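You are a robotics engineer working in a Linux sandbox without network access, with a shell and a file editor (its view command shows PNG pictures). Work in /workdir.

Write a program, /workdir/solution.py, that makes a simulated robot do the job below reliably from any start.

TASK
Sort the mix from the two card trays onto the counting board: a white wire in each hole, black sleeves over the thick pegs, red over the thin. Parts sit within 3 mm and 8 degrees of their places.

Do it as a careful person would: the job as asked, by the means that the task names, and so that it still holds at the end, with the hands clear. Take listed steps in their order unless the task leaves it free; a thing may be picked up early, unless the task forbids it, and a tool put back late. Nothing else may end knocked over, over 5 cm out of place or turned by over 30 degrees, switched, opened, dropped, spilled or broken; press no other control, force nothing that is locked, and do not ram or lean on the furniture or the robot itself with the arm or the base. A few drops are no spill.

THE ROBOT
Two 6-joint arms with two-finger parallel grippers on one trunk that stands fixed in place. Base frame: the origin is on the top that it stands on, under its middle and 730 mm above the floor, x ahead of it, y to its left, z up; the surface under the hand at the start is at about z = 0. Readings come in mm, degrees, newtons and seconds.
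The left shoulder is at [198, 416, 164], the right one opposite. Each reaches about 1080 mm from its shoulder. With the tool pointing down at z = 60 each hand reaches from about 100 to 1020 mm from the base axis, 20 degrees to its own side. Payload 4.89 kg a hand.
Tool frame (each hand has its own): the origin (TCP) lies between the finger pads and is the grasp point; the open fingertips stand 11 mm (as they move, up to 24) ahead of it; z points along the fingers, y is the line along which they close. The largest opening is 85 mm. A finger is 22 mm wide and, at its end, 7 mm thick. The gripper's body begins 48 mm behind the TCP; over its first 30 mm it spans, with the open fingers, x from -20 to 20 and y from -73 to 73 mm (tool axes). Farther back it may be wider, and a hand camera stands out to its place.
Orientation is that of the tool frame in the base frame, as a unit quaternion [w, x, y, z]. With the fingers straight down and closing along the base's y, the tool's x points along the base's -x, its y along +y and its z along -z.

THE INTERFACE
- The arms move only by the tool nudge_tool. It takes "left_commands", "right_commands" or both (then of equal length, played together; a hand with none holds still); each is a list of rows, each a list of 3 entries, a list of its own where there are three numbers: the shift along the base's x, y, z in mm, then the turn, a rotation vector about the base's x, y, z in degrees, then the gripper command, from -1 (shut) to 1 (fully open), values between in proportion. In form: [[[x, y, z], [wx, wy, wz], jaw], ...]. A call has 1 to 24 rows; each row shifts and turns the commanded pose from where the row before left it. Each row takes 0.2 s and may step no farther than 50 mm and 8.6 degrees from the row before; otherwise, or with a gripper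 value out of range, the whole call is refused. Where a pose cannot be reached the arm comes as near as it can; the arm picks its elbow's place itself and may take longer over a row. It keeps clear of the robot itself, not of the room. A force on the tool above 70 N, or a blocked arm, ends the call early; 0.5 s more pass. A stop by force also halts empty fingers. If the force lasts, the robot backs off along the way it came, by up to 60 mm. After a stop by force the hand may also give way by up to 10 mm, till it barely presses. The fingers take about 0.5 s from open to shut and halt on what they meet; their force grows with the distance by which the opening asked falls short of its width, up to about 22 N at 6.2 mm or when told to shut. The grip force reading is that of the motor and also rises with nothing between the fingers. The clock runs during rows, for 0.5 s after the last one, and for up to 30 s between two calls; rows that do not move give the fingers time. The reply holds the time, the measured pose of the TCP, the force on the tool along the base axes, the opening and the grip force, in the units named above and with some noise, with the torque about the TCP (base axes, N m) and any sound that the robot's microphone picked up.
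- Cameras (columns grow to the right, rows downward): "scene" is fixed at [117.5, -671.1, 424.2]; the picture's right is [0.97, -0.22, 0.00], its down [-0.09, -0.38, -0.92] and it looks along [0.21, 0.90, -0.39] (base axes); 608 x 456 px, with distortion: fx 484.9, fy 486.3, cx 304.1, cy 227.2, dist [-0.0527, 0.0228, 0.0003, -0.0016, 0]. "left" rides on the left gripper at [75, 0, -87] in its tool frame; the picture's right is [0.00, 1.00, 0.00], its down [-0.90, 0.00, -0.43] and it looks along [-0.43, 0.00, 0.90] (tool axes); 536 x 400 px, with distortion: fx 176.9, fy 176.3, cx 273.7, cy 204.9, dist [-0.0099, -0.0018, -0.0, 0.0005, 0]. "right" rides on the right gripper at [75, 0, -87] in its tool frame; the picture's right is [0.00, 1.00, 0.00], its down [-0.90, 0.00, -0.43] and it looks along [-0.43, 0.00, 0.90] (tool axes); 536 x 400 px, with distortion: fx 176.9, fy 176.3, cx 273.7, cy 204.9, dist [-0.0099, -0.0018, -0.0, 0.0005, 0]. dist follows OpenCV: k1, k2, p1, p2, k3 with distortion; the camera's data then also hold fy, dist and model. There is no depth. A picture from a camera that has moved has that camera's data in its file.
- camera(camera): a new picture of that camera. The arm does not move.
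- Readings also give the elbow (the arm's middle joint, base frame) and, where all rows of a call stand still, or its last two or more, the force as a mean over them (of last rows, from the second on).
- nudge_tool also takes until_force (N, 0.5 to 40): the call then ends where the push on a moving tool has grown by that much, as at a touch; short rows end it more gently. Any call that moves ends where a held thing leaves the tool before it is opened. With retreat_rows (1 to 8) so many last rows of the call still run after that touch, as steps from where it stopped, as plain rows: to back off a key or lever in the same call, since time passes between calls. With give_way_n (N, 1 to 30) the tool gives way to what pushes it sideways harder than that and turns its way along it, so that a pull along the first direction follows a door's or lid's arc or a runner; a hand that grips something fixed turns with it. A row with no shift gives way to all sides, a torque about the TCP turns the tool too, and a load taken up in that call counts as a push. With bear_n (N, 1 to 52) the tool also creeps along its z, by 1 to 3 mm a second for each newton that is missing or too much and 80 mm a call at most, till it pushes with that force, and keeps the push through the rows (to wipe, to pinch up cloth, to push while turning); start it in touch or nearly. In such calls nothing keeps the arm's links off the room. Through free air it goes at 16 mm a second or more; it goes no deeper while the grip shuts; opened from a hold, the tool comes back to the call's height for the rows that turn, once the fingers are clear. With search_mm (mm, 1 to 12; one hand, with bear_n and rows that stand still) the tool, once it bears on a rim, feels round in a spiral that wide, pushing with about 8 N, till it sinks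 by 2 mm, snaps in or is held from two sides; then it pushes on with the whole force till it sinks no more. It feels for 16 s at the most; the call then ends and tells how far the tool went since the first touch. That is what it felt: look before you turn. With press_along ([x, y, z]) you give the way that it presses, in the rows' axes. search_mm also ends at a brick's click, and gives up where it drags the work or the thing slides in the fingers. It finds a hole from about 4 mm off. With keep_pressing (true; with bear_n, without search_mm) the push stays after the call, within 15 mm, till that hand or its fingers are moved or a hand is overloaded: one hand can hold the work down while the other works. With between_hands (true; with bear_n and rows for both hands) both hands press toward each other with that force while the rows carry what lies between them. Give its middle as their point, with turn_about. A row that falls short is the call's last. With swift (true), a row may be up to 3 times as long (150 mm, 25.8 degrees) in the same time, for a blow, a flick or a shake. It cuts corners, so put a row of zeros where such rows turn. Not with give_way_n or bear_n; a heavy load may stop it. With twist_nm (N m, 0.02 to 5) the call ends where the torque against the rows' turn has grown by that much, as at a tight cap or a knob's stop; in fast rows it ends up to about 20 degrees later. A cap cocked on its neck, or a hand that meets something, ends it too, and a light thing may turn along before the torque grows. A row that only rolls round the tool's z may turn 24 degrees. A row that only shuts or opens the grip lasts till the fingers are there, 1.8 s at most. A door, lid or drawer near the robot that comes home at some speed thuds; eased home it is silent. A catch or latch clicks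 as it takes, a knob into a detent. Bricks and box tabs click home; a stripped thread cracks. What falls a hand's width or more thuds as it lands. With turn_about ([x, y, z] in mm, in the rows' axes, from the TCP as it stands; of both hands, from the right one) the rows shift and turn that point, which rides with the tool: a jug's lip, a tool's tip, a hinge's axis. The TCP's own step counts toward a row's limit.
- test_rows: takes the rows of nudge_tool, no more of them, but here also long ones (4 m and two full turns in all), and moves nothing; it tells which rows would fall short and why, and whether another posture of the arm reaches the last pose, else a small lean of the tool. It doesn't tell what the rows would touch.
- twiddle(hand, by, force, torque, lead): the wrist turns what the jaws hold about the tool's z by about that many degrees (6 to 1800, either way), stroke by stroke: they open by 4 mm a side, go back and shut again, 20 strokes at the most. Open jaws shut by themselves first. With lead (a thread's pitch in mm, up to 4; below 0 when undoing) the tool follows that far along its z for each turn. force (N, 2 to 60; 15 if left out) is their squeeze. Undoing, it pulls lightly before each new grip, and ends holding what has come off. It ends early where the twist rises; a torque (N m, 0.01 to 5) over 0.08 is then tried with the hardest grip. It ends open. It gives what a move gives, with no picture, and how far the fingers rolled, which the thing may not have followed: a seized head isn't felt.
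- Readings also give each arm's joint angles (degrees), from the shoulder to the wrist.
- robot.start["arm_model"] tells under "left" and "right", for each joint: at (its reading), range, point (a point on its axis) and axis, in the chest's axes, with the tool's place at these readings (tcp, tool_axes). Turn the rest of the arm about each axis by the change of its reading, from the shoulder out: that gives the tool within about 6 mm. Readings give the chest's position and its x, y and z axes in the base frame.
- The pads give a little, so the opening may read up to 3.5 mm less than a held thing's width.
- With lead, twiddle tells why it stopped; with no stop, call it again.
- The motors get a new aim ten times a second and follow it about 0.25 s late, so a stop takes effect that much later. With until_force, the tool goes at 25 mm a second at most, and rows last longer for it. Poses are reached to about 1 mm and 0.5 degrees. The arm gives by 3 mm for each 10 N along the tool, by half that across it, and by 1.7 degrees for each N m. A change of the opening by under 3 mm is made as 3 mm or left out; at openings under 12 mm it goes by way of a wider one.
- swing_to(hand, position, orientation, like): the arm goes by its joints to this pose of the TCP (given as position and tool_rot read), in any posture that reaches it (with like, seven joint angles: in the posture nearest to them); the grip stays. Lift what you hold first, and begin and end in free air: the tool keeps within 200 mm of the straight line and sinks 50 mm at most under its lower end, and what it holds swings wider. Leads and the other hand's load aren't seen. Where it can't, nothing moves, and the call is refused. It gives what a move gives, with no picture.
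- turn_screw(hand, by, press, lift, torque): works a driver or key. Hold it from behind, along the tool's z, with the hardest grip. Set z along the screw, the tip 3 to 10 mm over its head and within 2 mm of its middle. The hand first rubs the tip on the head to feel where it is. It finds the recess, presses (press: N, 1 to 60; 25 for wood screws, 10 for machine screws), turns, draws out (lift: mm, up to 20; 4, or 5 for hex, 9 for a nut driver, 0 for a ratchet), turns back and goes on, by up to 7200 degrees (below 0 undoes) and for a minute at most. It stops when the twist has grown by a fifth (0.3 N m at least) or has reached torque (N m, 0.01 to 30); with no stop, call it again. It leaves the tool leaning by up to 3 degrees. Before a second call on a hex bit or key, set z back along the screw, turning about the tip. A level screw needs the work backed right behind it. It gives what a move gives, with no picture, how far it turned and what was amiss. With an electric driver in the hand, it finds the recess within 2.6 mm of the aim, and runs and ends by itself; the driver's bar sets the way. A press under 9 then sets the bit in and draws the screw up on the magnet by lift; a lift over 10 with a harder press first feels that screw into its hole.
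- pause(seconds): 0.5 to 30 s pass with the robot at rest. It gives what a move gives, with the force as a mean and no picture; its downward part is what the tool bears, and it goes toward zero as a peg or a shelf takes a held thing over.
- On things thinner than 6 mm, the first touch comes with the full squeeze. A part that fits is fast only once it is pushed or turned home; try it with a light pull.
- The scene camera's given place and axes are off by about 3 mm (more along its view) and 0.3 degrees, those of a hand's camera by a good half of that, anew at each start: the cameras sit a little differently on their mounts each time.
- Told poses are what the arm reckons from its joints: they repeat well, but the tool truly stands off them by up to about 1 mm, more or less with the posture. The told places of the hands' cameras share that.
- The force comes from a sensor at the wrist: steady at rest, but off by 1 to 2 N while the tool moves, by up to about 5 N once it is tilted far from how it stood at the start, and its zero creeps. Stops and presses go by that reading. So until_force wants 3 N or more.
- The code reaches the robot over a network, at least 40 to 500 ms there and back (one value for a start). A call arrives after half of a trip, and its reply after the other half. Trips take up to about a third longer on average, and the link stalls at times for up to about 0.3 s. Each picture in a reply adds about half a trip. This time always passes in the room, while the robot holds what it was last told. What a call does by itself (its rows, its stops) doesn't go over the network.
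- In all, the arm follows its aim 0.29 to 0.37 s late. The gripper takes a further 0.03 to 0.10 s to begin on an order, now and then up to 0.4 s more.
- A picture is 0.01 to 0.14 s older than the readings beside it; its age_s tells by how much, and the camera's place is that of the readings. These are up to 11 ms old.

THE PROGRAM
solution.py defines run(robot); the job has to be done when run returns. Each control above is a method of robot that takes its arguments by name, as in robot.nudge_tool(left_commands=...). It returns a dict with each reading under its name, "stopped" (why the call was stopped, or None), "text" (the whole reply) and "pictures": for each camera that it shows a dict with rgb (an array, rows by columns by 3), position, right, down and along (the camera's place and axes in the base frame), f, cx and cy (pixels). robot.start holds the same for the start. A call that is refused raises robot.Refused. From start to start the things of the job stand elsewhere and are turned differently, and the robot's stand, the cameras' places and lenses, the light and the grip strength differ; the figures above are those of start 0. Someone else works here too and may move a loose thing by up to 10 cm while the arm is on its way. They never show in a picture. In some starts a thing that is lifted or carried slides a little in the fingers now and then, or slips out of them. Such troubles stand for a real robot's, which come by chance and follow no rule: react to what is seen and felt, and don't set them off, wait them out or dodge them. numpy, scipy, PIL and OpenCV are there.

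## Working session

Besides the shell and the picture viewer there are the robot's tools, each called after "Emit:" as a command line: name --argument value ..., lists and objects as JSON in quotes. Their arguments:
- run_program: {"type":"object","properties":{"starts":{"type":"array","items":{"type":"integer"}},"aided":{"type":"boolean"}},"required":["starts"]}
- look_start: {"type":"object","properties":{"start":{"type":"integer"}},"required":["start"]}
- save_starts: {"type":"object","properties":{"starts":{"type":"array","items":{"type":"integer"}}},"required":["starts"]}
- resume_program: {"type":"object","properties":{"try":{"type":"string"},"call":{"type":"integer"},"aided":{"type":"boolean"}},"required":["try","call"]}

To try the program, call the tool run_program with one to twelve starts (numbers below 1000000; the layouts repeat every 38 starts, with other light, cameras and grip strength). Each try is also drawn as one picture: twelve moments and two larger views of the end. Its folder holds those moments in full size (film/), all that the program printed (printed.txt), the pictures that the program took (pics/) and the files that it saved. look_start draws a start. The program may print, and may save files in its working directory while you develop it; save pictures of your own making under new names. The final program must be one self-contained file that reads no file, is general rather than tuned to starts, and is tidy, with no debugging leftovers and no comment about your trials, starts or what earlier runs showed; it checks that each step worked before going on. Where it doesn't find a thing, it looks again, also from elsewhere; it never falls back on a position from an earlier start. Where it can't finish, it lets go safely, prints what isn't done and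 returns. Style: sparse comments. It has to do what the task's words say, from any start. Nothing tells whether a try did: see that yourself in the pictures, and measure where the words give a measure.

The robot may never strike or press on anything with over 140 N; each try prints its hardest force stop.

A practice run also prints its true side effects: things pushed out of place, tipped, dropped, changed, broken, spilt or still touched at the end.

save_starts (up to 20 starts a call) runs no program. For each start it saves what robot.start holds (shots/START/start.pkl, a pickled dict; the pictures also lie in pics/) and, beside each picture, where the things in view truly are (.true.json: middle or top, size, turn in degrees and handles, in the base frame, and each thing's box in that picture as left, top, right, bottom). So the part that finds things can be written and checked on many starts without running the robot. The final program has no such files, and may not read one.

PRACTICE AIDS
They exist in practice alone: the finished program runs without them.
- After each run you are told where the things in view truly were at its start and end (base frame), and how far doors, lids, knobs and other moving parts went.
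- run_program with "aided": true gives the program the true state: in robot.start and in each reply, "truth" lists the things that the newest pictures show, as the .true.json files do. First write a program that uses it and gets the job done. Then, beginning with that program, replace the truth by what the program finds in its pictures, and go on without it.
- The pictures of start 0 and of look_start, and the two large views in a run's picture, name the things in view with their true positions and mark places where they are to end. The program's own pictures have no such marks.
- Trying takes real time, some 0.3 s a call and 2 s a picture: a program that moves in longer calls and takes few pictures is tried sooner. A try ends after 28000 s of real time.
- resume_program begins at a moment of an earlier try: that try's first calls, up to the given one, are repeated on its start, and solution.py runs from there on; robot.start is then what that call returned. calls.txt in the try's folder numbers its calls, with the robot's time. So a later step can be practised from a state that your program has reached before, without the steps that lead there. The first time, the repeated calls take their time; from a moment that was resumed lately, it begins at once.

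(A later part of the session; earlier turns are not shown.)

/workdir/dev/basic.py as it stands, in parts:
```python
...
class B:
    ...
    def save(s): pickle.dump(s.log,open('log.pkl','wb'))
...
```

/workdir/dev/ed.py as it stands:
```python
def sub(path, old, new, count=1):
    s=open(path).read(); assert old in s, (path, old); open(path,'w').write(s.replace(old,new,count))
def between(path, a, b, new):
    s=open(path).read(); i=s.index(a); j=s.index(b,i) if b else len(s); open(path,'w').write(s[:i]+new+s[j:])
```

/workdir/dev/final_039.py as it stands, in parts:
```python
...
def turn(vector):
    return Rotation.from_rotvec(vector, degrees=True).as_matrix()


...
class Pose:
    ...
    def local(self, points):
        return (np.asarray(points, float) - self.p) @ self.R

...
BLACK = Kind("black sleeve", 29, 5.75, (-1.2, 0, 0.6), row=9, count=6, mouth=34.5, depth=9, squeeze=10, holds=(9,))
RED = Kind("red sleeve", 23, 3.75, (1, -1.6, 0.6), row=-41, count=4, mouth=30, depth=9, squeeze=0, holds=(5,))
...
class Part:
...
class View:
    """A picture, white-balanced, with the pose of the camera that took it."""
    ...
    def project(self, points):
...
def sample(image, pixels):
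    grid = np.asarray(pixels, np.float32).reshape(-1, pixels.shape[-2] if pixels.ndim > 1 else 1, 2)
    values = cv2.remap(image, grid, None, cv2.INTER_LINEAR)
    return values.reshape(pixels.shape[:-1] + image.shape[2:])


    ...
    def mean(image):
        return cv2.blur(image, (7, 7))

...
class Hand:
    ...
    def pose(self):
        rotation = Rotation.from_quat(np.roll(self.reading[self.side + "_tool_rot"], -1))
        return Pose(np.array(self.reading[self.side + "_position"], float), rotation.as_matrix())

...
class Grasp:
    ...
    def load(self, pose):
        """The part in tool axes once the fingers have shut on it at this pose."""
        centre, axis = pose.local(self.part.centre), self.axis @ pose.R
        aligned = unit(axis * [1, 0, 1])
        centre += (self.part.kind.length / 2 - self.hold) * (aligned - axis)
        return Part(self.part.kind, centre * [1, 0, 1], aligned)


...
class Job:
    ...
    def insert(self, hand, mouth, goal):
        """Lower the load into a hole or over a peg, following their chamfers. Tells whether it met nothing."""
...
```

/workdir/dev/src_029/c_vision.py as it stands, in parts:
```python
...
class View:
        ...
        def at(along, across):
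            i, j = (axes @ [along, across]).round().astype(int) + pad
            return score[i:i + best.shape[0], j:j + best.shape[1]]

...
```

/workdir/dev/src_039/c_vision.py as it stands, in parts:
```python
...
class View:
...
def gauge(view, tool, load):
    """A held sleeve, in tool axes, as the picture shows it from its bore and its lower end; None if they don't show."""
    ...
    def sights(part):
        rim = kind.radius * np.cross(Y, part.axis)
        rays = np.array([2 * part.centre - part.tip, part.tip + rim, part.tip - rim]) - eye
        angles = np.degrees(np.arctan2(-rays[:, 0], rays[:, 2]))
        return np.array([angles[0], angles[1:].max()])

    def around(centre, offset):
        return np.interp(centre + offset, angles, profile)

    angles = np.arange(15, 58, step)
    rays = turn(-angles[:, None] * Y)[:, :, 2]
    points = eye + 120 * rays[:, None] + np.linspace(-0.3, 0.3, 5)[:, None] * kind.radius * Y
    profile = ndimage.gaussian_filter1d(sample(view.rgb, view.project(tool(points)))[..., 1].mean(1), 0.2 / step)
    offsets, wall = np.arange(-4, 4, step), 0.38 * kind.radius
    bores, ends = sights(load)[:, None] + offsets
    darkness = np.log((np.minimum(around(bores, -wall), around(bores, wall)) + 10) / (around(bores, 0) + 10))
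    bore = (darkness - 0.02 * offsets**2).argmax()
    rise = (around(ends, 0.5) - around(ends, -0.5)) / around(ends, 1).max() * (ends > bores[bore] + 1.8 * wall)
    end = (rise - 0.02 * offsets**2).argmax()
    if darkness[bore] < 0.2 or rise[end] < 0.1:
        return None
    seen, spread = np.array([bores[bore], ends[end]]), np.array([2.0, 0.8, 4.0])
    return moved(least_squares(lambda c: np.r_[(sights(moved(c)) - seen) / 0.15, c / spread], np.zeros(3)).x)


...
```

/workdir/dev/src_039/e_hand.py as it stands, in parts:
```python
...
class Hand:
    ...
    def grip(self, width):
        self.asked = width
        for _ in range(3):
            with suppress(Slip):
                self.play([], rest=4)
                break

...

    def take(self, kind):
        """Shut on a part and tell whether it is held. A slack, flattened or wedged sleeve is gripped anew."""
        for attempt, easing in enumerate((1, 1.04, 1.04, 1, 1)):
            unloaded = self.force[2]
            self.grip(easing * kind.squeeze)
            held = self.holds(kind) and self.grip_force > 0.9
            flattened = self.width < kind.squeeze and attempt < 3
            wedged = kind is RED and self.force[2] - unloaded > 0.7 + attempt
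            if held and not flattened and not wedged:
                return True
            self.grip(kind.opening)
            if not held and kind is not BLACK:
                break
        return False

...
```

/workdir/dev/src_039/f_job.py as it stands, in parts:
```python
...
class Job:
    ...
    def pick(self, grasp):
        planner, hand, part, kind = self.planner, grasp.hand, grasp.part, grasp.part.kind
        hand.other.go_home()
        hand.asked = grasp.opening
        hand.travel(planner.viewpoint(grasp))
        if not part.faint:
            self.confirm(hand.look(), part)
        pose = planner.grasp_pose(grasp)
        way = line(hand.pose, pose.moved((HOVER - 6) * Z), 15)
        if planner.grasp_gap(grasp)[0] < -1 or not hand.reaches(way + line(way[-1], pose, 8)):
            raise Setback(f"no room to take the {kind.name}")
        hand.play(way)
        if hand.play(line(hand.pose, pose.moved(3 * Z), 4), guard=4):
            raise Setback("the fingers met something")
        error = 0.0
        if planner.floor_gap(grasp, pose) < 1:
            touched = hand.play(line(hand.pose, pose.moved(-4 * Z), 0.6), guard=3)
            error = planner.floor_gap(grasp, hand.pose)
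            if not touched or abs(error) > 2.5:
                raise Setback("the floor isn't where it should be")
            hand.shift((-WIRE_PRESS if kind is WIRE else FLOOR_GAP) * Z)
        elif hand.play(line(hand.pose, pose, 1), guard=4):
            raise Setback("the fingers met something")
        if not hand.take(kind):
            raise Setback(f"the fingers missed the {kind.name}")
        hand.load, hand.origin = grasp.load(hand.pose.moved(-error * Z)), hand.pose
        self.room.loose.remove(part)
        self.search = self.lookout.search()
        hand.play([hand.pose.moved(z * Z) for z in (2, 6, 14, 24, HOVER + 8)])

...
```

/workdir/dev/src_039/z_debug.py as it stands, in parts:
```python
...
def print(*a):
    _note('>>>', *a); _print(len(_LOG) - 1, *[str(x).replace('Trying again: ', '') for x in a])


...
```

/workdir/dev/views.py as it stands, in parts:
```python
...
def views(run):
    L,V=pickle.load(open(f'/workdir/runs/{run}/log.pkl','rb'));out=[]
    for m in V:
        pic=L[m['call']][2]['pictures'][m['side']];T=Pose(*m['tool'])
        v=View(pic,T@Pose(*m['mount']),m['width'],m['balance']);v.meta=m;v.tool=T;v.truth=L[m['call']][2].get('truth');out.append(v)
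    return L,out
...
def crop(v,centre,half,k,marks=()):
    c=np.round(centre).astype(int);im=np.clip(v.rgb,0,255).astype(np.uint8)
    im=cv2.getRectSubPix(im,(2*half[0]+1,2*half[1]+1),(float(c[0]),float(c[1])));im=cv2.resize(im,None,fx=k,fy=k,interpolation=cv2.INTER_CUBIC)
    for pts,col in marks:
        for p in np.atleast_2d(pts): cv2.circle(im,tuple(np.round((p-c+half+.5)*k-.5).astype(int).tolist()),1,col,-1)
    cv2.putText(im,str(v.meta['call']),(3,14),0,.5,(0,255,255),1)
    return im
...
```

Emit:
run_program --starts '[45941,30534,23076,23158]'

```text
start 45941: the program ran to its end; ended at 800 s after 418 calls; force stops 0; side effects: none; picture: runs/045_start45941/film.png
truly, at the start (base frame, mm): white wire offcut middle [357.0, 585.0, 13.0], turned 169.0 degrees; black rubber sleeve middle [421.0, 573.0, 10.0], turned -172.0 degrees; red plastic sleeve middle [409.0, 510.0, 8.0], turned -172.0 degrees; white wire offcut middle [340.0, 523.0, 13.0], turned -14.0 degrees; black rubber sleeve middle [392.0, 444.0, 10.0], turned -172.0 degrees; black rubber sleeve middle [285.0, 571.0, 10.0], turned -172.0 degrees; white wire offcut middle [329.0, 458.0, 13.0], turned 168.0 degrees; red plastic sleeve middle [267.0, 495.0, 8.0], turned -172.0 degrees; red plastic sleeve middle [282.0, -94.0, 8.0], turned 23.0 degrees; white wire offcut middle [348.0, -93.0, 13.0], turned 23.0 degrees; black rubber sleeve middle [416.0, -111.0, 10.0], turned 23.0 degrees; black rubber sleeve middle [286.0, -161.0, 10.0], turned 23.0 degrees; white wire offcut middle [355.0, -159.0, 13.0], turned -177.0 degrees; red plastic sleeve middle [422.0, -189.0, 8.0], turned 23.0 degrees; white wire offcut middle [356.0, -221.0, 13.0], turned 5.0 degrees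; black rubber sleeve middle [291.0, -229.0, 10.0], turned 23.0 degrees
truly, at the end (base frame, mm): white wire offcut middle [357.0, 585.0, 13.0], turned 169.0 degrees; black rubber sleeve middle [421.0, 573.0, 10.0], turned -172.0 degrees; red plastic sleeve middle [408.0, 510.0, 8.0], turned -172.0 degrees; white wire offcut middle [340.0, 524.0, 13.0], turned -14.0 degrees; black rubber sleeve middle [391.0, 444.0, 10.0], turned -172.0 degrees; black rubber sleeve middle [285.0, 571.0, 10.0], turned -172.0 degrees; white wire offcut middle [329.0, 458.0, 13.0], turned 168.0 degrees; red plastic sleeve middle [265.0, 495.0, 8.0], turned -172.0 degrees; red plastic sleeve middle [286.0, -92.0, 8.0], turned 63.0 degrees; white wire offcut middle [349.0, -93.0, 13.0], turned 114.0 degrees; black rubber sleeve middle [416.0, -111.0, 10.0], turned 23.0 degrees; black rubber sleeve middle [286.0, -162.0, 10.0], turned 23.0 degrees; black rubber sleeve middle [291.0, -229.0, 10.0], turned 168.0 degrees; card tray middle [341.0, 521.0, 10.0], turned -103.0 degrees; card tray middle [352.0, -155.0, 10.0], turned -86.0 degrees; leaflet middle [656.0, 267.0, 133.0], turned -86.0 degrees
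(7.0, 0) 0.1/7.1>-0.2/7.1 -0.3/7.5>-0.4/7.5 0.8/7.5>0.3/7.5 0.4/7.5>-0.1/7.5 0.3/7.5>0.2/7.5 0.1/7.1>-0.2/7.1 0.2/8.2>0.1/7.5 1.1/7.1>0.4/7.1 0.0/7.5>-0.1/7.5
(6.0, 0) 0.3/7.5>0.3/7.5 0.0/7.5>0.0/7.5 -0.4/7.5>-0.5/7.5 0.2/7.5>0.1/7.5 0.2/7.1>0.3/7.1 0.2/7.5>0.0/7.5 0.3/7.5>0.0/7.5 0.6/7.1>0.2/7.1 0.2/7.5>0.2/7.5
(7.0, 16, 0) 0.0/7.5>-0.1/7.5 1.6/7.5>0.8/7.5 0.0/7.5>0.0/7.5 0.4/7.1>0.1/7.5 0.2/7.5>0.2/7.5 0.0/7.1>0.0/7.5 -0.1/7.5>0.0/7.5 0.0/7.1>-0.1/7.5 -0.1/7.5>0.1/7.5

start 30534: the program ran to its end; ended at 608 s after 287 calls; force stops 0; side effects: none; picture: runs/045_start30534/film.png
truly, at the start (base frame, mm): white wire offcut middle [289.0, 599.0, 13.0], turned 177.0 degrees; black rubber sleeve middle [354.0, 596.0, 10.0], turned -164.0 degrees; red plastic sleeve middle [351.0, 532.0, 8.0], turned -164.0 degrees; white wire offcut middle [281.0, 536.0, 13.0], turned -5.0 degrees; black rubber sleeve middle [343.0, 465.0, 10.0], turned -164.0 degrees; black rubber sleeve middle [219.0, 574.0, 10.0], turned -164.0 degrees; white wire offcut middle [280.0, 469.0, 13.0], turned 177.0 degrees; red plastic sleeve middle [213.0, 497.0, 8.0], turned -164.0 degrees; red plastic sleeve middle [247.0, -6.0, 8.0], turned 16.0 degrees; white wire offcut middle [313.0, -14.0, 13.0], turned 16.0 degrees; black rubber sleeve middle [378.0, -39.0, 10.0], turned 16.0 degrees; black rubber sleeve middle [243.0, -74.0, 10.0], turned 16.0 degrees; white wire offcut middle [311.0, -80.0, 13.0], turned 176.0 degrees; red plastic sleeve middle [375.0, -117.0, 8.0], turned 16.0 degrees; white wire offcut middle [305.0, -142.0, 13.0], turned -1.0 degrees; black rubber sleeve middle [240.0, -142.0, 10.0], turned 16.0 degrees
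truly, at the end (base frame, mm): white wire offcut middle [289.0, 599.0, 13.0], turned 177.0 degrees; black rubber sleeve middle [354.0, 596.0, 10.0], turned -164.0 degrees; red plastic sleeve middle [351.0, 532.0, 8.0], turned -164.0 degrees; white wire offcut middle [281.0, 536.0, 13.0], turned -5.0 degrees; black rubber sleeve middle [343.0, 465.0, 10.0], turned -164.0 degrees; black rubber sleeve middle [219.0, 574.0, 10.0], turned -164.0 degrees; white wire offcut middle [280.0, 469.0, 13.0], turned 177.0 degrees; red plastic sleeve middle [213.0, 497.0, 8.0], turned -164.0 degrees; red plastic sleeve middle [251.0, -3.0, 8.0], turned 96.0 degrees; white wire offcut middle [313.0, -15.0, 13.0], turned 169.0 degrees; black rubber sleeve middle [377.0, -41.0, 10.0], turned 13.0 degrees; black rubber sleeve middle [242.0, -76.0, 10.0], turned 13.0 degrees; white wire offcut middle [312.0, -81.0, 13.0], turned 176.0 degrees; red plastic sleeve middle [360.0, -117.0, 8.0], turned 20.0 degrees; white wire offcut middle [305.0, -143.0, 13.0], turned -1.0 degrees; black rubber sleeve middle [239.0, -144.0, 10.0], turned 13.0 degrees
(7.0, 0) 0.3/7.9>-0.2/7.7 1.2/7.7>0.5/7.7 1.0/7.3>0.3/7.3 0.1/7.7>0.3/7.7 0.9/7.7>0.8/7.7 0.9/7.7>3.2/7.7
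(6.0, 0) 2.1/7.7>1.9/7.7 2.8/7.3>2.9/7.3 -0.3/7.3>-0.3/7.3 3.1/7.3>3.0/7.3 0.3/7.7>0.2/7.7 0.3/7.7>0.0/7.7
(7.0, 16, 0) 0.4/7.3>-0.7/7.7 -0.1/7.7>-0.3/7.7 -0.1/7.7>-0.1/7.3 0.0/7.7>-0.1/7.7 0.5/7.3>0.2/7.7 -0.5/7.7>-0.4/7.7

start 23076: the program ran to its end; ended at 1010 s after 546 calls; force stops 0; side effects: none; picture: runs/045_start23076/film.png
truly, at the start (base frame, mm): white wire offcut middle [287.0, 585.0, 13.0], turned -167.0 degrees; black rubber sleeve middle [351.0, 600.0, 10.0], turned -148.0 degrees; red plastic sleeve middle [365.0, 538.0, 8.0], turned -148.0 degrees; white wire offcut middle [297.0, 522.0, 13.0], turned 10.0 degrees; black rubber sleeve middle [376.0, 470.0, 10.0], turned -148.0 degrees; black rubber sleeve middle [228.0, 543.0, 10.0], turned -148.0 degrees; white wire offcut middle [314.0, 458.0, 13.0], turned -168.0 degrees; red plastic sleeve middle [242.0, 466.0, 8.0], turned -148.0 degrees; red plastic sleeve middle [293.0, -16.0, 8.0], turned 5.0 degrees; white wire offcut middle [357.0, -35.0, 13.0], turned 6.0 degrees; black rubber sleeve middle [416.0, -71.0, 10.0], turned 6.0 degrees; black rubber sleeve middle [277.0, -82.0, 10.0], turned 6.0 degrees; white wire offcut middle [343.0, -99.0, 13.0], turned 166.0 degrees; red plastic sleeve middle [399.0, -148.0, 8.0], turned 6.0 degrees; white wire offcut middle [326.0, -159.0, 13.0], turned -12.0 degrees; black rubber sleeve middle [262.0, -148.0, 10.0], turned 6.0 degrees
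truly, at the end (base frame, mm): white wire offcut middle [287.0, 585.0, 13.0], turned -167.0 degrees; black rubber sleeve middle [350.0, 600.0, 10.0], turned -147.0 degrees; red plastic sleeve middle [365.0, 539.0, 8.0], turned 168.0 degrees; white wire offcut middle [297.0, 522.0, 13.0], turned 10.0 degrees; black rubber sleeve middle [376.0, 470.0, 10.0], turned -147.0 degrees; black rubber sleeve middle [227.0, 543.0, 10.0], turned -147.0 degrees; white wire offcut middle [313.0, 458.0, 13.0], turned -168.0 degrees; red plastic sleeve middle [241.0, 472.0, 8.0], turned -147.0 degrees; red plastic sleeve middle [295.0, -7.0, 8.0], turned -175.0 degrees; white wire offcut middle [356.0, -34.0, 13.0], turned 7.0 degrees; black rubber sleeve middle [415.0, -71.0, 10.0], turned 5.0 degrees; black rubber sleeve middle [276.0, -81.0, 10.0], turned 5.0 degrees; red plastic sleeve middle [396.0, -153.0, 8.0], turned 5.0 degrees; white wire offcut middle [325.0, -158.0, 13.0], turned -12.0 degrees; black rubber sleeve middle [261.0, -147.0, 10.0], turned 151.0 degrees; card tray middle [299.0, 520.0, 10.0], turned -79.0 degrees
(7.0, 0) 0.5/7.7>0.5/7.7 -0.1/7.7>-0.3/7.7 -0.5/7.1>-0.6/7.1 0.4/7.7>-0.2/7.7 1.4/7.1>0.3/7.1 -0.3/7.1>-0.3/7.1 -0.2/8.0>0.2/7.7 0.0/7.1>0.3/7.1 -0.3/7.1>-0.3/7.1 -0.2/7.1>0.5/7.1 0.2/7.1>-0.2/7.1 0.1/7.7>0.3/7.7
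(6.0, 0) 0.7/7.7>0.8/7.7 3.2/7.7>2.6/7.7 -0.3/7.7>0.2/7.7 -0.3/7.7>0.1/7.7 0.7/7.7>0.6/7.7 0.0/7.1>-0.2/7.1 -0.1/7.7>-0.5/7.7 0.0/7.7>0.4/7.7 0.3/7.7>0.0/7.7 2.5/7.1>2.8/7.1 0.3/7.1>0.1/7.1 0.1/7.1>0.0/7.1
(7.0, 16, 0) -0.3/7.7>-0.3/7.7 -0.6/7.7>-0.6/7.7 -0.6/7.1>-0.5/7.7 -0.4/7.1>-0.4/7.7 0.0/7.7>0.1/7.7 0.1/7.7>0.0/7.7 0.3/7.7>-0.1/7.7 0.2/7.7>0.3/7.7 0.3/7.7>-0.2/7.7 0.0/7.1>0.2/7.7 0.0/7.1>-0.1/7.7 -0.3/7.7>-0.1/7.7

start 23158: the program ran to its end; ended at 1097 s after 549 calls; force stops 0; side effects: none; picture: runs/045_start23158/film.png
truly, at the start (base frame, mm): white wire offcut middle [278.0, 597.0, 13.0], turned -170.0 degrees; black rubber sleeve middle [342.0, 608.0, 10.0], turned -151.0 degrees; red plastic sleeve middle [353.0, 545.0, 8.0], turned -151.0 degrees; white wire offcut middle [284.0, 533.0, 13.0], turned 7.0 degrees; black rubber sleeve middle [361.0, 478.0, 10.0], turned -151.0 degrees; black rubber sleeve middle [216.0, 558.0, 10.0], turned -151.0 degrees; white wire offcut middle [298.0, 469.0, 13.0], turned -171.0 degrees; red plastic sleeve middle [226.0, 480.0, 8.0], turned -151.0 degrees; red plastic sleeve middle [248.0, 8.0, 8.0], turned -6.0 degrees; white wire offcut middle [306.0, -23.0, 13.0], turned -6.0 degrees; black rubber sleeve middle [356.0, -71.0, 10.0], turned -6.0 degrees; black rubber sleeve middle [218.0, -53.0, 10.0], turned -6.0 degrees; white wire offcut middle [280.0, -84.0, 13.0], turned 154.0 degrees; red plastic sleeve middle [324.0, -142.0, 8.0], turned -6.0 degrees; white wire offcut middle [251.0, -139.0, 13.0], turned -23.0 degrees; black rubber sleeve middle [190.0, -115.0, 10.0], turned -6.0 degrees
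truly, at the end (base frame, mm): white wire offcut middle [278.0, 597.0, 13.0], turned -168.0 degrees; black rubber sleeve middle [343.0, 608.0, 10.0], turned -148.0 degrees; red plastic sleeve middle [346.0, 551.0, 8.0], turned -148.0 degrees; white wire offcut middle [285.0, 533.0, 13.0], turned 7.0 degrees; black rubber sleeve middle [362.0, 477.0, 10.0], turned -148.0 degrees; black rubber sleeve middle [217.0, 557.0, 10.0], turned -148.0 degrees; white wire offcut middle [298.0, 468.0, 13.0], turned -171.0 degrees; red plastic sleeve middle [227.0, 482.0, 8.0], turned -148.0 degrees; red plastic sleeve middle [250.0, 5.0, 8.0], turned 149.0 degrees; white wire offcut middle [306.0, -23.0, 13.0], turned 94.0 degrees; black rubber sleeve middle [356.0, -71.0, 10.0], turned -3.0 degrees; black rubber sleeve middle [218.0, -53.0, 10.0], turned -3.0 degrees; white wire offcut middle [280.0, -84.0, 13.0], turned 154.0 degrees; red plastic sleeve middle [317.0, -151.0, 8.0], turned 36.0 degrees; white wire offcut middle [251.0, -139.0, 13.0], turned -23.0 degrees; black rubber sleeve middle [190.0, -115.0, 10.0], turned 139.0 degrees
(7.0, 0) -0.1/7.3>0.0/7.3 0.0/7.7>0.2/7.3 0.6/7.7>0.0/7.7 -0.1/7.7>-0.1/7.7 0.0/7.7>0.1/7.3 0.0/7.7>0.2/7.7 0.4/7.7>0.3/7.7 3.2/7.7>3.2/7.7 0.2/7.3>0.2/7.3 0.1/7.7>0.0/7.7 0.2/7.7>0.3/7.7 0.2/7.7>-0.1/7.7
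(6.0, 0) 0.2/7.7>0.2/7.7 2.7/7.3>2.7/7.3 0.7/7.7>0.5/7.7 0.2/7.7>0.1/7.7 -0.2/7.3>0.0/7.3 0.3/7.3>0.1/7.3 0.8/7.3>0.7/7.3 0.9/7.7>0.9/7.7 0.1/7.7>0.2/7.7 0.5/7.3>0.7/7.3 1.1/7.7>1.2/7.7 1.8/7.7>1.8/7.7
(7.0, 16, 0) 0.0/7.3>0.0/7.7 0.1/7.7>0.1/7.7 0.3/7.3>0.1/7.7 0.1/7.7>-0.1/7.7 0.9/7.7>0.1/7.7 0.0/7.7>-0.1/7.7 0.5/7.3>0.2/7.7 0.8/7.3>0.3/7.7 0.4/7.3>0.1/7.7 -0.1/7.7>-0.1/7.7 0.1/7.7>-0.1/7.7 0.0/7.7>-0.1/7.7
```

```bash
cd /workdir; for d in runs/039_start45784 runs/039_start45823; do ls $d/pics | grep png | tr '\n' ' ' | sed 's/.png//g;s/_right/r/g;s/_left/l/g'; echo; done; python3 - <<'EOF'
from PIL import Image, ImageDraw
import numpy as np, glob
def tile(f):
    im=Image.open(f).convert('RGB').crop((250,205,300,275)).resize((300,420),Image.LANCZOS)
    im=Image.fromarray((255*(np.array(im)/255.)**0.6).astype(np.uint8))
    ImageDraw.Draw(im).text((5,5),f[9:19]+' '+f.split('/')[-1],fill=(0,0,255)); return np.array(im)
d='runs/038_start30853/pics/'
t=[tile(d+n+'.png') for n in ['201_right','208_right','226_right','234_right']]
Image.fromarray(np.hstack(t)).save('dev/l1.png')
EOF
```

```text
000l 000r 000_scene 006l 008l 011l 013r 015r 018r 020r 022r 029r 033l 036l 050l 060l 064l 076l 085l 088l 098l 110l 115r 126r 136r 139r 149r 159r 161r 173r 182r 185r 196r 204r 207r 209r 220r 227r 230r 232r 243r 252r 255r 258l 270l 279l 289l 291l 293l 295l 310l 316l 319l 323l 334l 339l 342l 346l 356l 364l 368l 370l 381l 389l 392l 402l 411l 414r 425r 433r 436r 448r 458r 461l 463l 
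000l 000r 000_scene 005l 007l 009l 012r 014r 016r 019r 021r 028l 032r 036r 047r 060r 063r 074r 082r 085r 097r 107r 113l 124l 132l 137l 147l 157l 160l 170l 177l 180l 192l 201l 204l 208l 218l 226l 235l 237l 239l 242l 256l 261l 264l 268r 278r 287r 290r 292r 303r 308r 311r 313r 324r 331r 334r 338l 350l 358l 361l 364l 376l 384l 387l 398l 406l 409r 420r 430r 433r 443r 450r 453l 456l 
```

View /workdir/dev/l1.png

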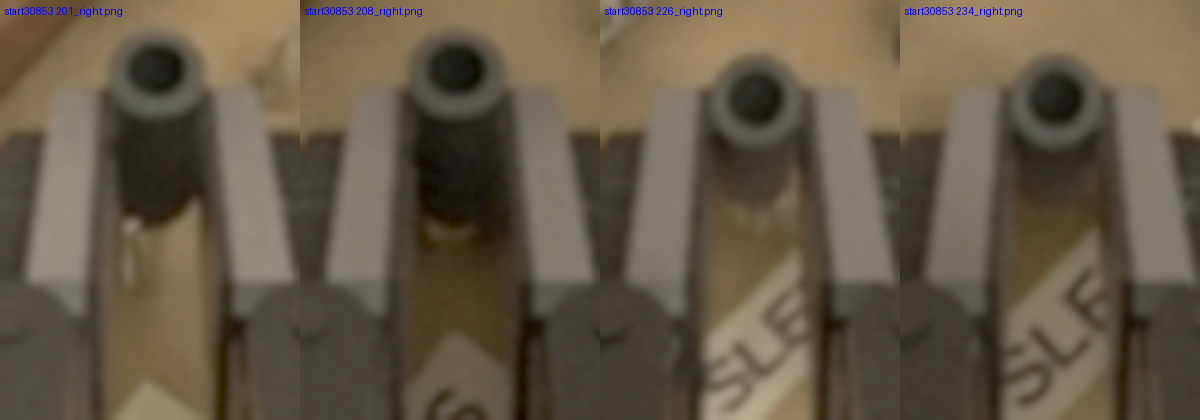

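```bash
cd /workdir; cat > dev/t42.py <<'EOF'
import sys; sys.path.insert(0,'/workdir/dev')
import pickle, glob, numpy as np
exec(open('/workdir/dev/final_039.py').read())
out=[]
for d in sorted(glob.glob('/workdir/runs/0[23]*')):
    if int(d.split('/')[-1][:3])<25: continue
    try: VV=pickle.load(open(d+'/views.pkl','rb'))
    except Exception as e: continue
    for m,pic,_ in VV:
        if 'load' not in m or m['fn'] not in('approach','place') or 'wire' in m['load'][0]: continue
        kind=BLACK if 'black' in m['load'][0] else RED
        tool=Pose(*m['tool']); view=View(pic,tool@Pose(*m['mount']),m['width'],m['balance']); load=Part(kind,*m['load'][1:])
        eye=tool.local(view.pose.p)*[1,0,1]
        rim=kind.radius*np.cross(Y,load.axis)
        rays=np.array([2*load.centre-load.tip,load.tip+rim,load.tip-rim])-eye
        a=np.degrees(np.arctan2(-rays[:,0],rays[:,2]))
        angles=np.arange(15,58,0.05); rays=turn(-angles[:,None]*Y)[:,:,2]
        points=eye+120*rays[:,None]+np.linspace(-0.3,0.3,5)[:,None]*kind.radius*Y
        prof=ndimage.gaussian_filter1d(sample(view.rgb,view.project(tool(points))).mean(1),4,axis=0)
        out.append((d.split('/')[-1],m['call'],m['fn'],kind.name[0],kind.radius,np.array([a[0],a[1:].max()]),prof))
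pickle.dump(out,open('/workdir/dev/gauges.pkl','wb')); print(len(out))
EOF
python3 dev/t42.py; cat > dev/t43.py <<'EOF'
import pickle, numpy as np
D=pickle.load(open('/workdir/dev/gauges.pkl','rb')); angles=np.arange(15,58,0.05); off=np.arange(-4,4,0.05)
def g(e,mode):
    _,_,_,k,r,s,P=e; wall=0.38*r; bores,ends=s[:,None]+off
    A=lambda p,c,o: np.interp(c+o,angles,p)
    G=P[:,1]
    dark=np.log((np.minimum(A(G,bores,-wall),A(G,bores,wall))+10)/(A(G,bores,0)+10)); b=(dark-0.02*off**2).argmax()
    p=G if mode[0]=='G' or k=='r' else P[:,0] if mode[0]=='R' else P[:,0]-0.5*P[:,2]
    if mode[1]=='max': rise=(A(p,ends,.5)-A(p,ends,-.5))/A(p,ends,1).max()
    else: rise=(A(p,ends,.5)-A(p,ends,-.5))/(A(p,ends,.5)+10)
    rise=rise*(ends>bores[b]+1.8*wall); n=(rise-0.02*off**2).argmax()
    return off[b],off[n],dark[b],rise[n]
base=np.array([g(e,('G','max')) for e in D])
for mode in [(c,n) for c in 'GRB' for n in ('max','loc')]:
    R=np.array([g(e,mode) for e in D])
    for k,fn in (('b','approach'),('b','place'),('r','approach')):
        m=np.array([e[3]==k and e[2]==fn for e in D]); d=R[m,1]-base[m,1]
        print(mode,k,fn,m.sum(),'end off pct',np.percentile(R[m,1],[0,1,50,99,100]).round(2),'n>1.5',(abs(R[m,1])>1.5).sum(),'rise min',np.sort(R[m,3])[:4].round(2),'vs base med %.2f sd %.2f'%(np.median(d),d[abs(d)<1].std()),(abs(d)>1).sum())
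for e,b in zip(D,base):
    if abs(b[1])>1.5 and e[3]=='b': print(e[:4],b.round(2),np.round(g(e,('B','max')),2),np.round(g(e,('B','loc')),2))
EOF
python3 dev/t43.py
```

```text
1457
('G', 'max') b approach 548 end off pct [-1.3  -0.75 -0.2   0.53  2.25] n>1.5 1 rise min [-0.04 -0.01  0.09  0.19] vs base med 0.00 sd 0.00 0
('G', 'max') b place 545 end off pct [-0.55 -0.48 -0.05  2.35  3.95] n>1.5 8 rise min [0.15 0.15 0.16 0.16] vs base med 0.00 sd 0.00 0
('G', 'max') r approach 360 end off pct [-1.1  -0.82 -0.3   1.07  1.75] n>1.5 1 rise min [-0.    0.    0.01  0.01] vs base med 0.00 sd 0.00 0
('G', 'loc') b approach 548 end off pct [-1.4  -0.8  -0.3   0.45  2.25] n>1.5 1 rise min [-0.05 -0.01  0.11  0.32] vs base med -0.10 sd 0.05 0
('G', 'loc') b place 545 end off pct [-0.7  -0.53 -0.15  0.35  2.6 ] n>1.5 2 rise min [0.24 0.25 0.26 0.26] vs base med -0.10 sd 0.04 7
('G', 'loc') r approach 360 end off pct [-1.15 -0.85 -0.4   0.92  1.65] n>1.5 1 rise min [-0.    0.    0.01  0.01] vs base med -0.10 sd 0.04 0
('R', 'max') b approach 548 end off pct [-1.3  -0.73 -0.2   0.55  2.25] n>1.5 1 rise min [-0.04 -0.01  0.09  0.19] vs base med 0.00 sd 0.02 2
('R', 'max') b place 545 end off pct [-0.6  -0.48 -0.05  0.48  2.65] n>1.5 3 rise min [0.17 0.19 0.19 0.2 ] vs base med 0.00 sd 0.03 6
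('R', 'max') r approach 360 end off pct [-1.1  -0.82 -0.3   1.07  1.75] n>1.5 1 rise min [-0.    0.    0.01  0.01] vs base med 0.00 sd 0.00 0
('R', 'loc') b approach 548 end off pct [-1.4  -0.83 -0.3   0.43  2.25] n>1.5 1 rise min [-0.05 -0.01  0.11  0.34] vs base med -0.10 sd 0.05 2
('R', 'loc') b place 545 end off pct [-0.75 -0.58 -0.15  0.35  2.55] n>1.5 2 rise min [0.28 0.29 0.29 0.3 ] vs base med -0.10 sd 0.05 7
('R', 'loc') r approach 360 end off pct [-1.15 -0.85 -0.4   0.92  1.65] n>1.5 1 rise min [-0.    0.    0.01  0.01] vs base med -0.10 sd 0.04 0
('B', 'max') b approach 548 end off pct [-1.35 -0.75 -0.2   0.55  2.2 ] n>1.5 1 rise min [-0.03 -0.    0.08  0.16] vs base med 0.00 sd 0.04 2
('B', 'max') b place 545 end off pct [-0.6  -0.5  -0.05  0.45  2.65] n>1.5 2 rise min [0.22 0.23 0.24 0.24] vs base med 0.00 sd 0.05 7
('B', 'max') r approach 360 end off pct [-1.1  -0.82 -0.3   1.07  1.75] n>1.5 1 rise min [-0.    0.    0.01  0.01] vs base med 0.00 sd 0.00 0
('B', 'loc') b approach 548 end off pct [-1.45 -0.88 -0.3   0.43  2.25] n>1.5 1 rise min [-0.03 -0.01  0.1   0.34] vs base med -0.15 sd 0.06 2
('B', 'loc') b place 545 end off pct [-0.75 -0.6  -0.15  0.35  2.55] n>1.5 2 rise min [0.27 0.28 0.29 0.29] vs base med -0.10 sd 0.06 7
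('B', 'loc') r approach 360 end off pct [-1.15 -0.85 -0.4   0.92  1.65] n>1.5 1 rise min [-0.    0.    0.01  0.01] vs base med -0.10 sd 0.04 0
('025_start15', 213, 'place', 'b') [-0.1   2.35  1.24  0.39] [-0.1  -0.15  1.24  0.36] [-0.1  -0.25  1.24  0.46]
('025_start15', 250, 'place', 'b') [3.95 3.95 0.4  0.4 ] [3.95 2.65 0.4  0.33] [3.95 2.55 0.4  0.42]
('025_start15', 365, 'place', 'b') [0.25 1.95 1.04 0.4 ] [ 0.25 -0.3   1.04  0.31] [ 0.25 -0.45  1.04  0.38]
('025_start23', 226, 'place', 'b') [0.15 2.35 1.16 0.42] [ 0.15 -0.1   1.16  0.38] [ 0.15 -0.25  1.16  0.45]
('025_start23', 263, 'place', 'b') [-0.2   2.35  1.2   0.42] [-0.2   0.2   1.2   0.36] [-0.2   0.1   1.2   0.42]
('025_start26', 199, 'approach', 'b') [-2.45  2.25  0.06  0.09] [-2.45  2.2   0.06  0.08] [-2.45  2.25  0.06  0.1 ]
('026_start342034', 364, 'place', 'b') [2.85 2.35 1.08 0.47] [2.85 2.3  1.08 0.44] [2.85 2.25 1.08 0.45]
('027_start8015', 306, 'place', 'b') [0.05 2.6  1.06 0.32] [ 0.05 -0.2   1.06  0.23] [ 0.05 -0.3   1.06  0.3 ]
('034_start19258', 251, 'place', 'b') [0.2  2.75 1.36 0.39] [ 0.2  -0.1   1.36  0.34] [ 0.2  -0.2   1.36  0.44]
```

```bash
cd /workdir/src; cat > ../dev/e1.py <<'EOF'
import sys; sys.path.insert(0,'/workdir/dev')
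from ed import *
sub('c_vision.py','''    def around(centre, offset):
        return np.interp(centre + offset, angles, profile)
''','''    def at(profile, centres, offset):
        return np.interp(centres + offset, angles, profile)
''')
between('c_vision.py',"    profile = ndimage.gaussian_filter1d(sample(view.rgb","    end = (rise - 0.02",'''    colours = ndimage.gaussian_filter1d(sample(view.rgb, view.project(tool(points))).mean(1), 0.2 / step, axis=0)
    light = colours[:, 1] + 10
    ground = -colours @ kind.tint if kind is BLACK else colours[:, 1]
    offsets, wall = np.arange(-4, 4, step), 0.38 * kind.radius
    bores, ends = sights(load)[:, None] + offsets
    darkness = np.log(np.minimum(at(light, bores, -wall), at(light, bores, wall)) / at(light, bores, 0))
    bore = (darkness - 0.02 * offsets**2).argmax()
    rise = (at(ground, ends, 0.5) - at(ground, ends, -0.5)) / at(ground, ends, 1).max()
    rise *= ends > bores[bore] + 1.8 * wall
''')
sub('f_job.py','''        if not hand.take(kind):
''','''        if kind is RED and grasp.twist:
            hand.square(kind)
        if not hand.take(kind):
''')
sub('e_hand.py','''    def take(self, kind):
''','''    def square(self, kind):
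        """Turn a part that lies askew with a light touch; a hard squeeze can ride up over it."""
        self.grip(2 * kind.radius - 0.5)
        self.grip(kind.opening)

    def take(self, kind):
''')
EOF
python3 ../dev/e1.py; cd ..; dev/build.sh final; awk 'length>120{print FILENAME":"FNR": "$0}' solution.py; cat > dev/t44.py <<'EOF'
import pickle, glob, numpy as np
old={}; exec(open('/workdir/dev/final_039.py').read(),old)
exec(open('/workdir/solution.py').read())
diff=[]
for d in sorted(glob.glob('/workdir/runs/0[23]*')):
    if int(d.split('/')[-1][:3])<25: continue
    try: VV=pickle.load(open(d+'/views.pkl','rb'))
    except Exception as e: continue
    for m,pic,_ in VV:
        if 'load' not in m or m['fn'] not in('approach','place') or 'wire' in m['load'][0]: continue
        n='BLACK' if 'black' in m['load'][0] else 'RED'
        tool=Pose(*m['tool']); view=View(pic,tool@Pose(*m['mount']),m['width'],m['balance'])
        a=old['gauge'](view,tool,Part(old[n],*m['load'][1:])); b=gauge(view,tool,Part(globals()[n],*m['load'][1:]))
        e=np.linalg.norm(a.tip-b.tip) if a and b else 0 if a is b else 99
        diff.append(e)
        if e>0.5: print(d[14:],m['call'],m['fn'],n,round(e,1),'old moved',a and np.linalg.norm(a.tip-Part(a.kind,*m['load'][1:]).tip).round(1),'new moved',b and np.linalg.norm(b.tip-Part(b.kind,*m['load'][1:]).tip).round(1),m['width'])
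print(len(diff),np.percentile(diff,[50,90,99]).round(2))
EOF
python3 dev/t44.py
```

```text
1652 solution.py
025_start15 213 place BLACK 6.3 old moved 6.0 new moved 0.4 10.8
025_start15 250 place BLACK 3.4 old moved 11.6 new moved 9.8 10.0
025_start15 365 place BLACK 5.6 old moved 4.8 new moved 0.9 10.8
025_start23 226 place BLACK 6.4 old moved 6.1 new moved 0.4 10.4
025_start23 263 place BLACK 5.7 old moved 6.3 new moved 0.7 10.4
027_start8015 306 place BLACK 7.2 old moved 6.6 new moved 0.5 10.3
029_start11412 227 approach BLACK 0.6 old moved 0.8 new moved 0.7 10.9
034_start19180 281 approach BLACK 0.8 old moved 1.5 new moved 1.9 10.4
034_start19258 251 place BLACK 7.4 old moved 7.1 new moved 0.5 10.8
034_start19375 211 approach BLACK 0.7 old moved 1.5 new moved 1.7 10.8
036_start26711 178 place BLACK 1.0 old moved 0.3 new moved 0.8 10.8
037_start9231 218 place BLACK 1.0 old moved 0.3 new moved 0.8 10.6
1457 [0.   0.13 0.38]
```

Emit:
run_program --starts '[45941,30534,30853,45823]'

```text
start 45941: the program ran to its end; ended at 753 s after 380 calls; force stops 0; side effects: none; picture: runs/046_start45941/film.png
truly, at the start (base frame, mm): white wire offcut middle [357.0, 585.0, 13.0], turned 169.0 degrees; black rubber sleeve middle [421.0, 573.0, 10.0], turned -172.0 degrees; red plastic sleeve middle [409.0, 510.0, 8.0], turned -172.0 degrees; white wire offcut middle [340.0, 523.0, 13.0], turned -14.0 degrees; black rubber sleeve middle [392.0, 444.0, 10.0], turned -172.0 degrees; black rubber sleeve middle [285.0, 571.0, 10.0], turned -172.0 degrees; white wire offcut middle [329.0, 458.0, 13.0], turned 168.0 degrees; red plastic sleeve middle [267.0, 495.0, 8.0], turned -172.0 degrees; red plastic sleeve middle [282.0, -94.0, 8.0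], turned 23.0 degrees; white wire offcut middle [348.0, -93.0, 13.0], turned 23.0 degrees; black rubber sleeve middle [416.0, -111.0, 10.0], turned 23.0 degrees; black rubber sleeve middle [286.0, -161.0, 10.0], turned 23.0 degrees; white wire offcut middle [355.0, -159.0, 13.0], turned -177.0 degrees; red plastic sleeve middle [422.0, -189.0, 8.0], turned 23.0 degrees; white wire offcut middle [356.0, -221.0, 13.0], turned 5.0 degrees; black rubber sleeve middle [291.0, -229.0, 10.0], turned 23.0 degrees
truly, at the end (base frame, mm): 
All parts are in place.

start 30534: the program ran to its end; ended at 878 s after 387 calls; force stops 0; side effects: none; picture: runs/046_start30534/film.png
truly, at the start (base frame, mm): white wire offcut middle [289.0, 599.0, 13.0], turned 177.0 degrees; black rubber sleeve middle [354.0, 596.0, 10.0], turned -164.0 degrees; red plastic sleeve middle [351.0, 532.0, 8.0], turned -164.0 degrees; white wire offcut middle [281.0, 536.0, 13.0], turned -5.0 degrees; black rubber sleeve middle [343.0, 465.0, 10.0], turned -164.0 degrees; black rubber sleeve middle [219.0, 574.0, 10.0], turned -164.0 degrees; white wire offcut middle [280.0, 469.0, 13.0], turned 177.0 degrees; red plastic sleeve middle [213.0, 497.0, 8.0], turned -164.0 degrees; red plastic sleeve middle [247.0, -6.0, 8.0], turned 16.0 degrees; white wire offcut middle [313.0, -14.0, 13.0], turned 16.0 degrees; black rubber sleeve middle [378.0, -39.0, 10.0], turned 16.0 degrees; black rubber sleeve middle [243.0, -74.0, 10.0], turned 16.0 degrees; white wire offcut middle [311.0, -80.0, 13.0], turned 176.0 degrees; red plastic sleeve middle [375.0, -117.0, 8.0], turned 16.0 degrees; white wire offcut middle [305.0, -142.0, 13.0], turned -1.0 degrees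; black rubber sleeve middle [240.0, -142.0, 10.0], turned 16.0 degrees
truly, at the end (base frame, mm): white wire offcut middle [437.0, 306.0, 43.0], turned -85.0 degrees; black rubber sleeve middle [383.0, 221.0, 29.0], turned 51.0 degrees; red plastic sleeve middle [333.0, 263.0, 26.0], turned -139.0 degrees; white wire offcut middle [438.0, 221.0, 43.0], turned 24.0 degrees; black rubber sleeve middle [383.0, 263.0, 29.0], turned -71.0 degrees; black rubber sleeve middle [383.0, 305.0, 29.0], turned -78.0 degrees; white wire offcut middle [437.0, 264.0, 43.0], turned -96.0 degrees; red plastic sleeve middle [333.0, 221.0, 26.0], turned 71.0 degrees; red plastic sleeve middle [333.0, 179.0, 26.0], turned 83.0 degrees; white wire offcut middle [437.0, 94.0, 43.0], turned 71.0 degrees; black rubber sleeve middle [383.0, 179.0, 29.0], turned 58.0 degrees; black rubber sleeve middle [383.0, 95.0, 29.0], turned 77.0 degrees; white wire offcut middle [437.0, 179.0, 43.0], turned 5.0 degrees; red plastic sleeve middle [333.0, 137.0, 26.0], turned 89.0 degrees; white wire offcut middle [437.0, 137.0, 43.0], turned 68.0 degrees; black rubber sleeve middle [383.0, 137.0, 29.0], turned 78.0 degrees
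All parts are in place.

start 30853: the program ran to its end; ended at 785 s after 390 calls; force stops 0; side effects: none; picture: runs/046_start30853/film.png
truly, at the start (base frame, mm): white wire offcut middle [551.0, 493.0, 13.0], turned 118.0 degrees; black rubber sleeve middle [581.0, 435.0, 10.0], turned 137.0 degrees; red plastic sleeve middle [525.0, 405.0, 8.0], turned 137.0 degrees; white wire offcut middle [492.0, 467.0, 13.0], turned -65.0 degrees; black rubber sleeve middle [463.0, 377.0, 10.0], turned 137.0 degrees; black rubber sleeve middle [494.0, 540.0, 10.0], turned 137.0 degrees; white wire offcut middle [435.0, 435.0, 13.0], turned 117.0 degrees; red plastic sleeve middle [424.0, 506.0, 8.0], turned 137.0 degrees; red plastic sleeve middle [188.0, -38.0, 8.0], turned -28.0 degrees; white wire offcut middle [230.0, -89.0, 13.0], turned -28.0 degrees; black rubber sleeve middle [259.0, -152.0, 10.0], turned -28.0 degrees; black rubber sleeve middle [138.0, -83.0, 10.0], turned -28.0 degrees; white wire offcut middle [183.0, -135.0, 13.0], turned 132.0 degrees; red plastic sleeve middle [202.0, -206.0, 8.0], turned -28.0 degrees; white wire offcut middle [135.0, -175.0, 13.0], turned -46.0 degrees; card tray middle [491.0, 465.0, 10.0], turned -154.0 degrees
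truly, at the end (base frame, mm): white wire offcut middle [453.0, 190.0, 43.0], turned -110.0 degrees; black rubber sleeve middle [356.0, 168.0, 29.0], turned -108.0 degrees; red plastic sleeve middle [351.0, 233.0, 26.0], turned -104.0 degrees; white wire offcut middle [424.0, 160.0, 43.0], turned -111.0 degrees; black rubber sleeve middle [386.0, 198.0, 29.0], turned -135.0 degrees; black rubber sleeve middle [416.0, 228.0, 29.0], turned -86.0 degrees; white wire offcut middle [395.0, 130.0, 43.0], turned -114.0 degrees; red plastic sleeve middle [321.0, 204.0, 26.0], turned -112.0 degrees; red plastic sleeve middle [262.0, 144.0, 26.0], turned -145.0 degrees; white wire offcut middle [335.0, 71.0, 43.0], turned 75.0 degrees; black rubber sleeve middle [297.0, 109.0, 29.0], turned -96.0 degrees; black rubber sleeve middle [267.0, 79.0, 29.0], turned 95.0 degrees; white wire offcut middle [365.0, 101.0, 43.0], turned -78.0 degrees; red plastic sleeve middle [291.0, 174.0, 26.0], turned 81.0 degrees; white wire offcut middle [305.0, 41.0, 43.0], turned 30.0 degrees; black rubber sleeve middle [327.0, 139.0, 29.0], turned -87.0 degrees
All parts are in place.

start 45823: the program ran to its end; ended at 749 s after 389 calls; force stops 0; side effects: none; picture: runs/046_start45823/film.png
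truly, at the start (base frame, mm): white wire offcut middle [389.0, 597.0, 13.0], turned -170.0 degrees; black rubber sleeve middle [453.0, 608.0, 10.0], turned -151.0 degrees; red plastic sleeve middle [464.0, 544.0, 8.0], turned -151.0 degrees; white wire offcut middle [395.0, 533.0, 13.0], turned 7.0 degrees; black rubber sleeve middle [471.0, 477.0, 10.0], turned -151.0 degrees; black rubber sleeve middle [326.0, 557.0, 10.0], turned -151.0 degrees; white wire offcut middle [408.0, 468.0, 13.0], turned -171.0 degrees; red plastic sleeve middle [336.0, 480.0, 8.0], turned -151.0 degrees; red plastic sleeve middle [289.0, -34.0, 8.0], turned -1.0 degrees; white wire offcut middle [350.0, -60.0, 13.0], turned 0.0 degrees; black rubber sleeve middle [405.0, -103.0, 10.0], turned -1.0 degrees; black rubber sleeve middle [265.0, -98.0, 10.0], turned -1.0 degrees; white wire offcut middle [330.0, -123.0, 13.0], turned 159.0 degrees; red plastic sleeve middle [380.0, -177.0, 8.0], turned -1.0 degrees; white wire offcut middle [306.0, -180.0, 13.0], turned -18.0 degrees; black rubber sleeve middle [243.0, -162.0, 10.0], turned -1.0 degrees
truly, at the end (base frame, mm): 
All parts are in place.
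```

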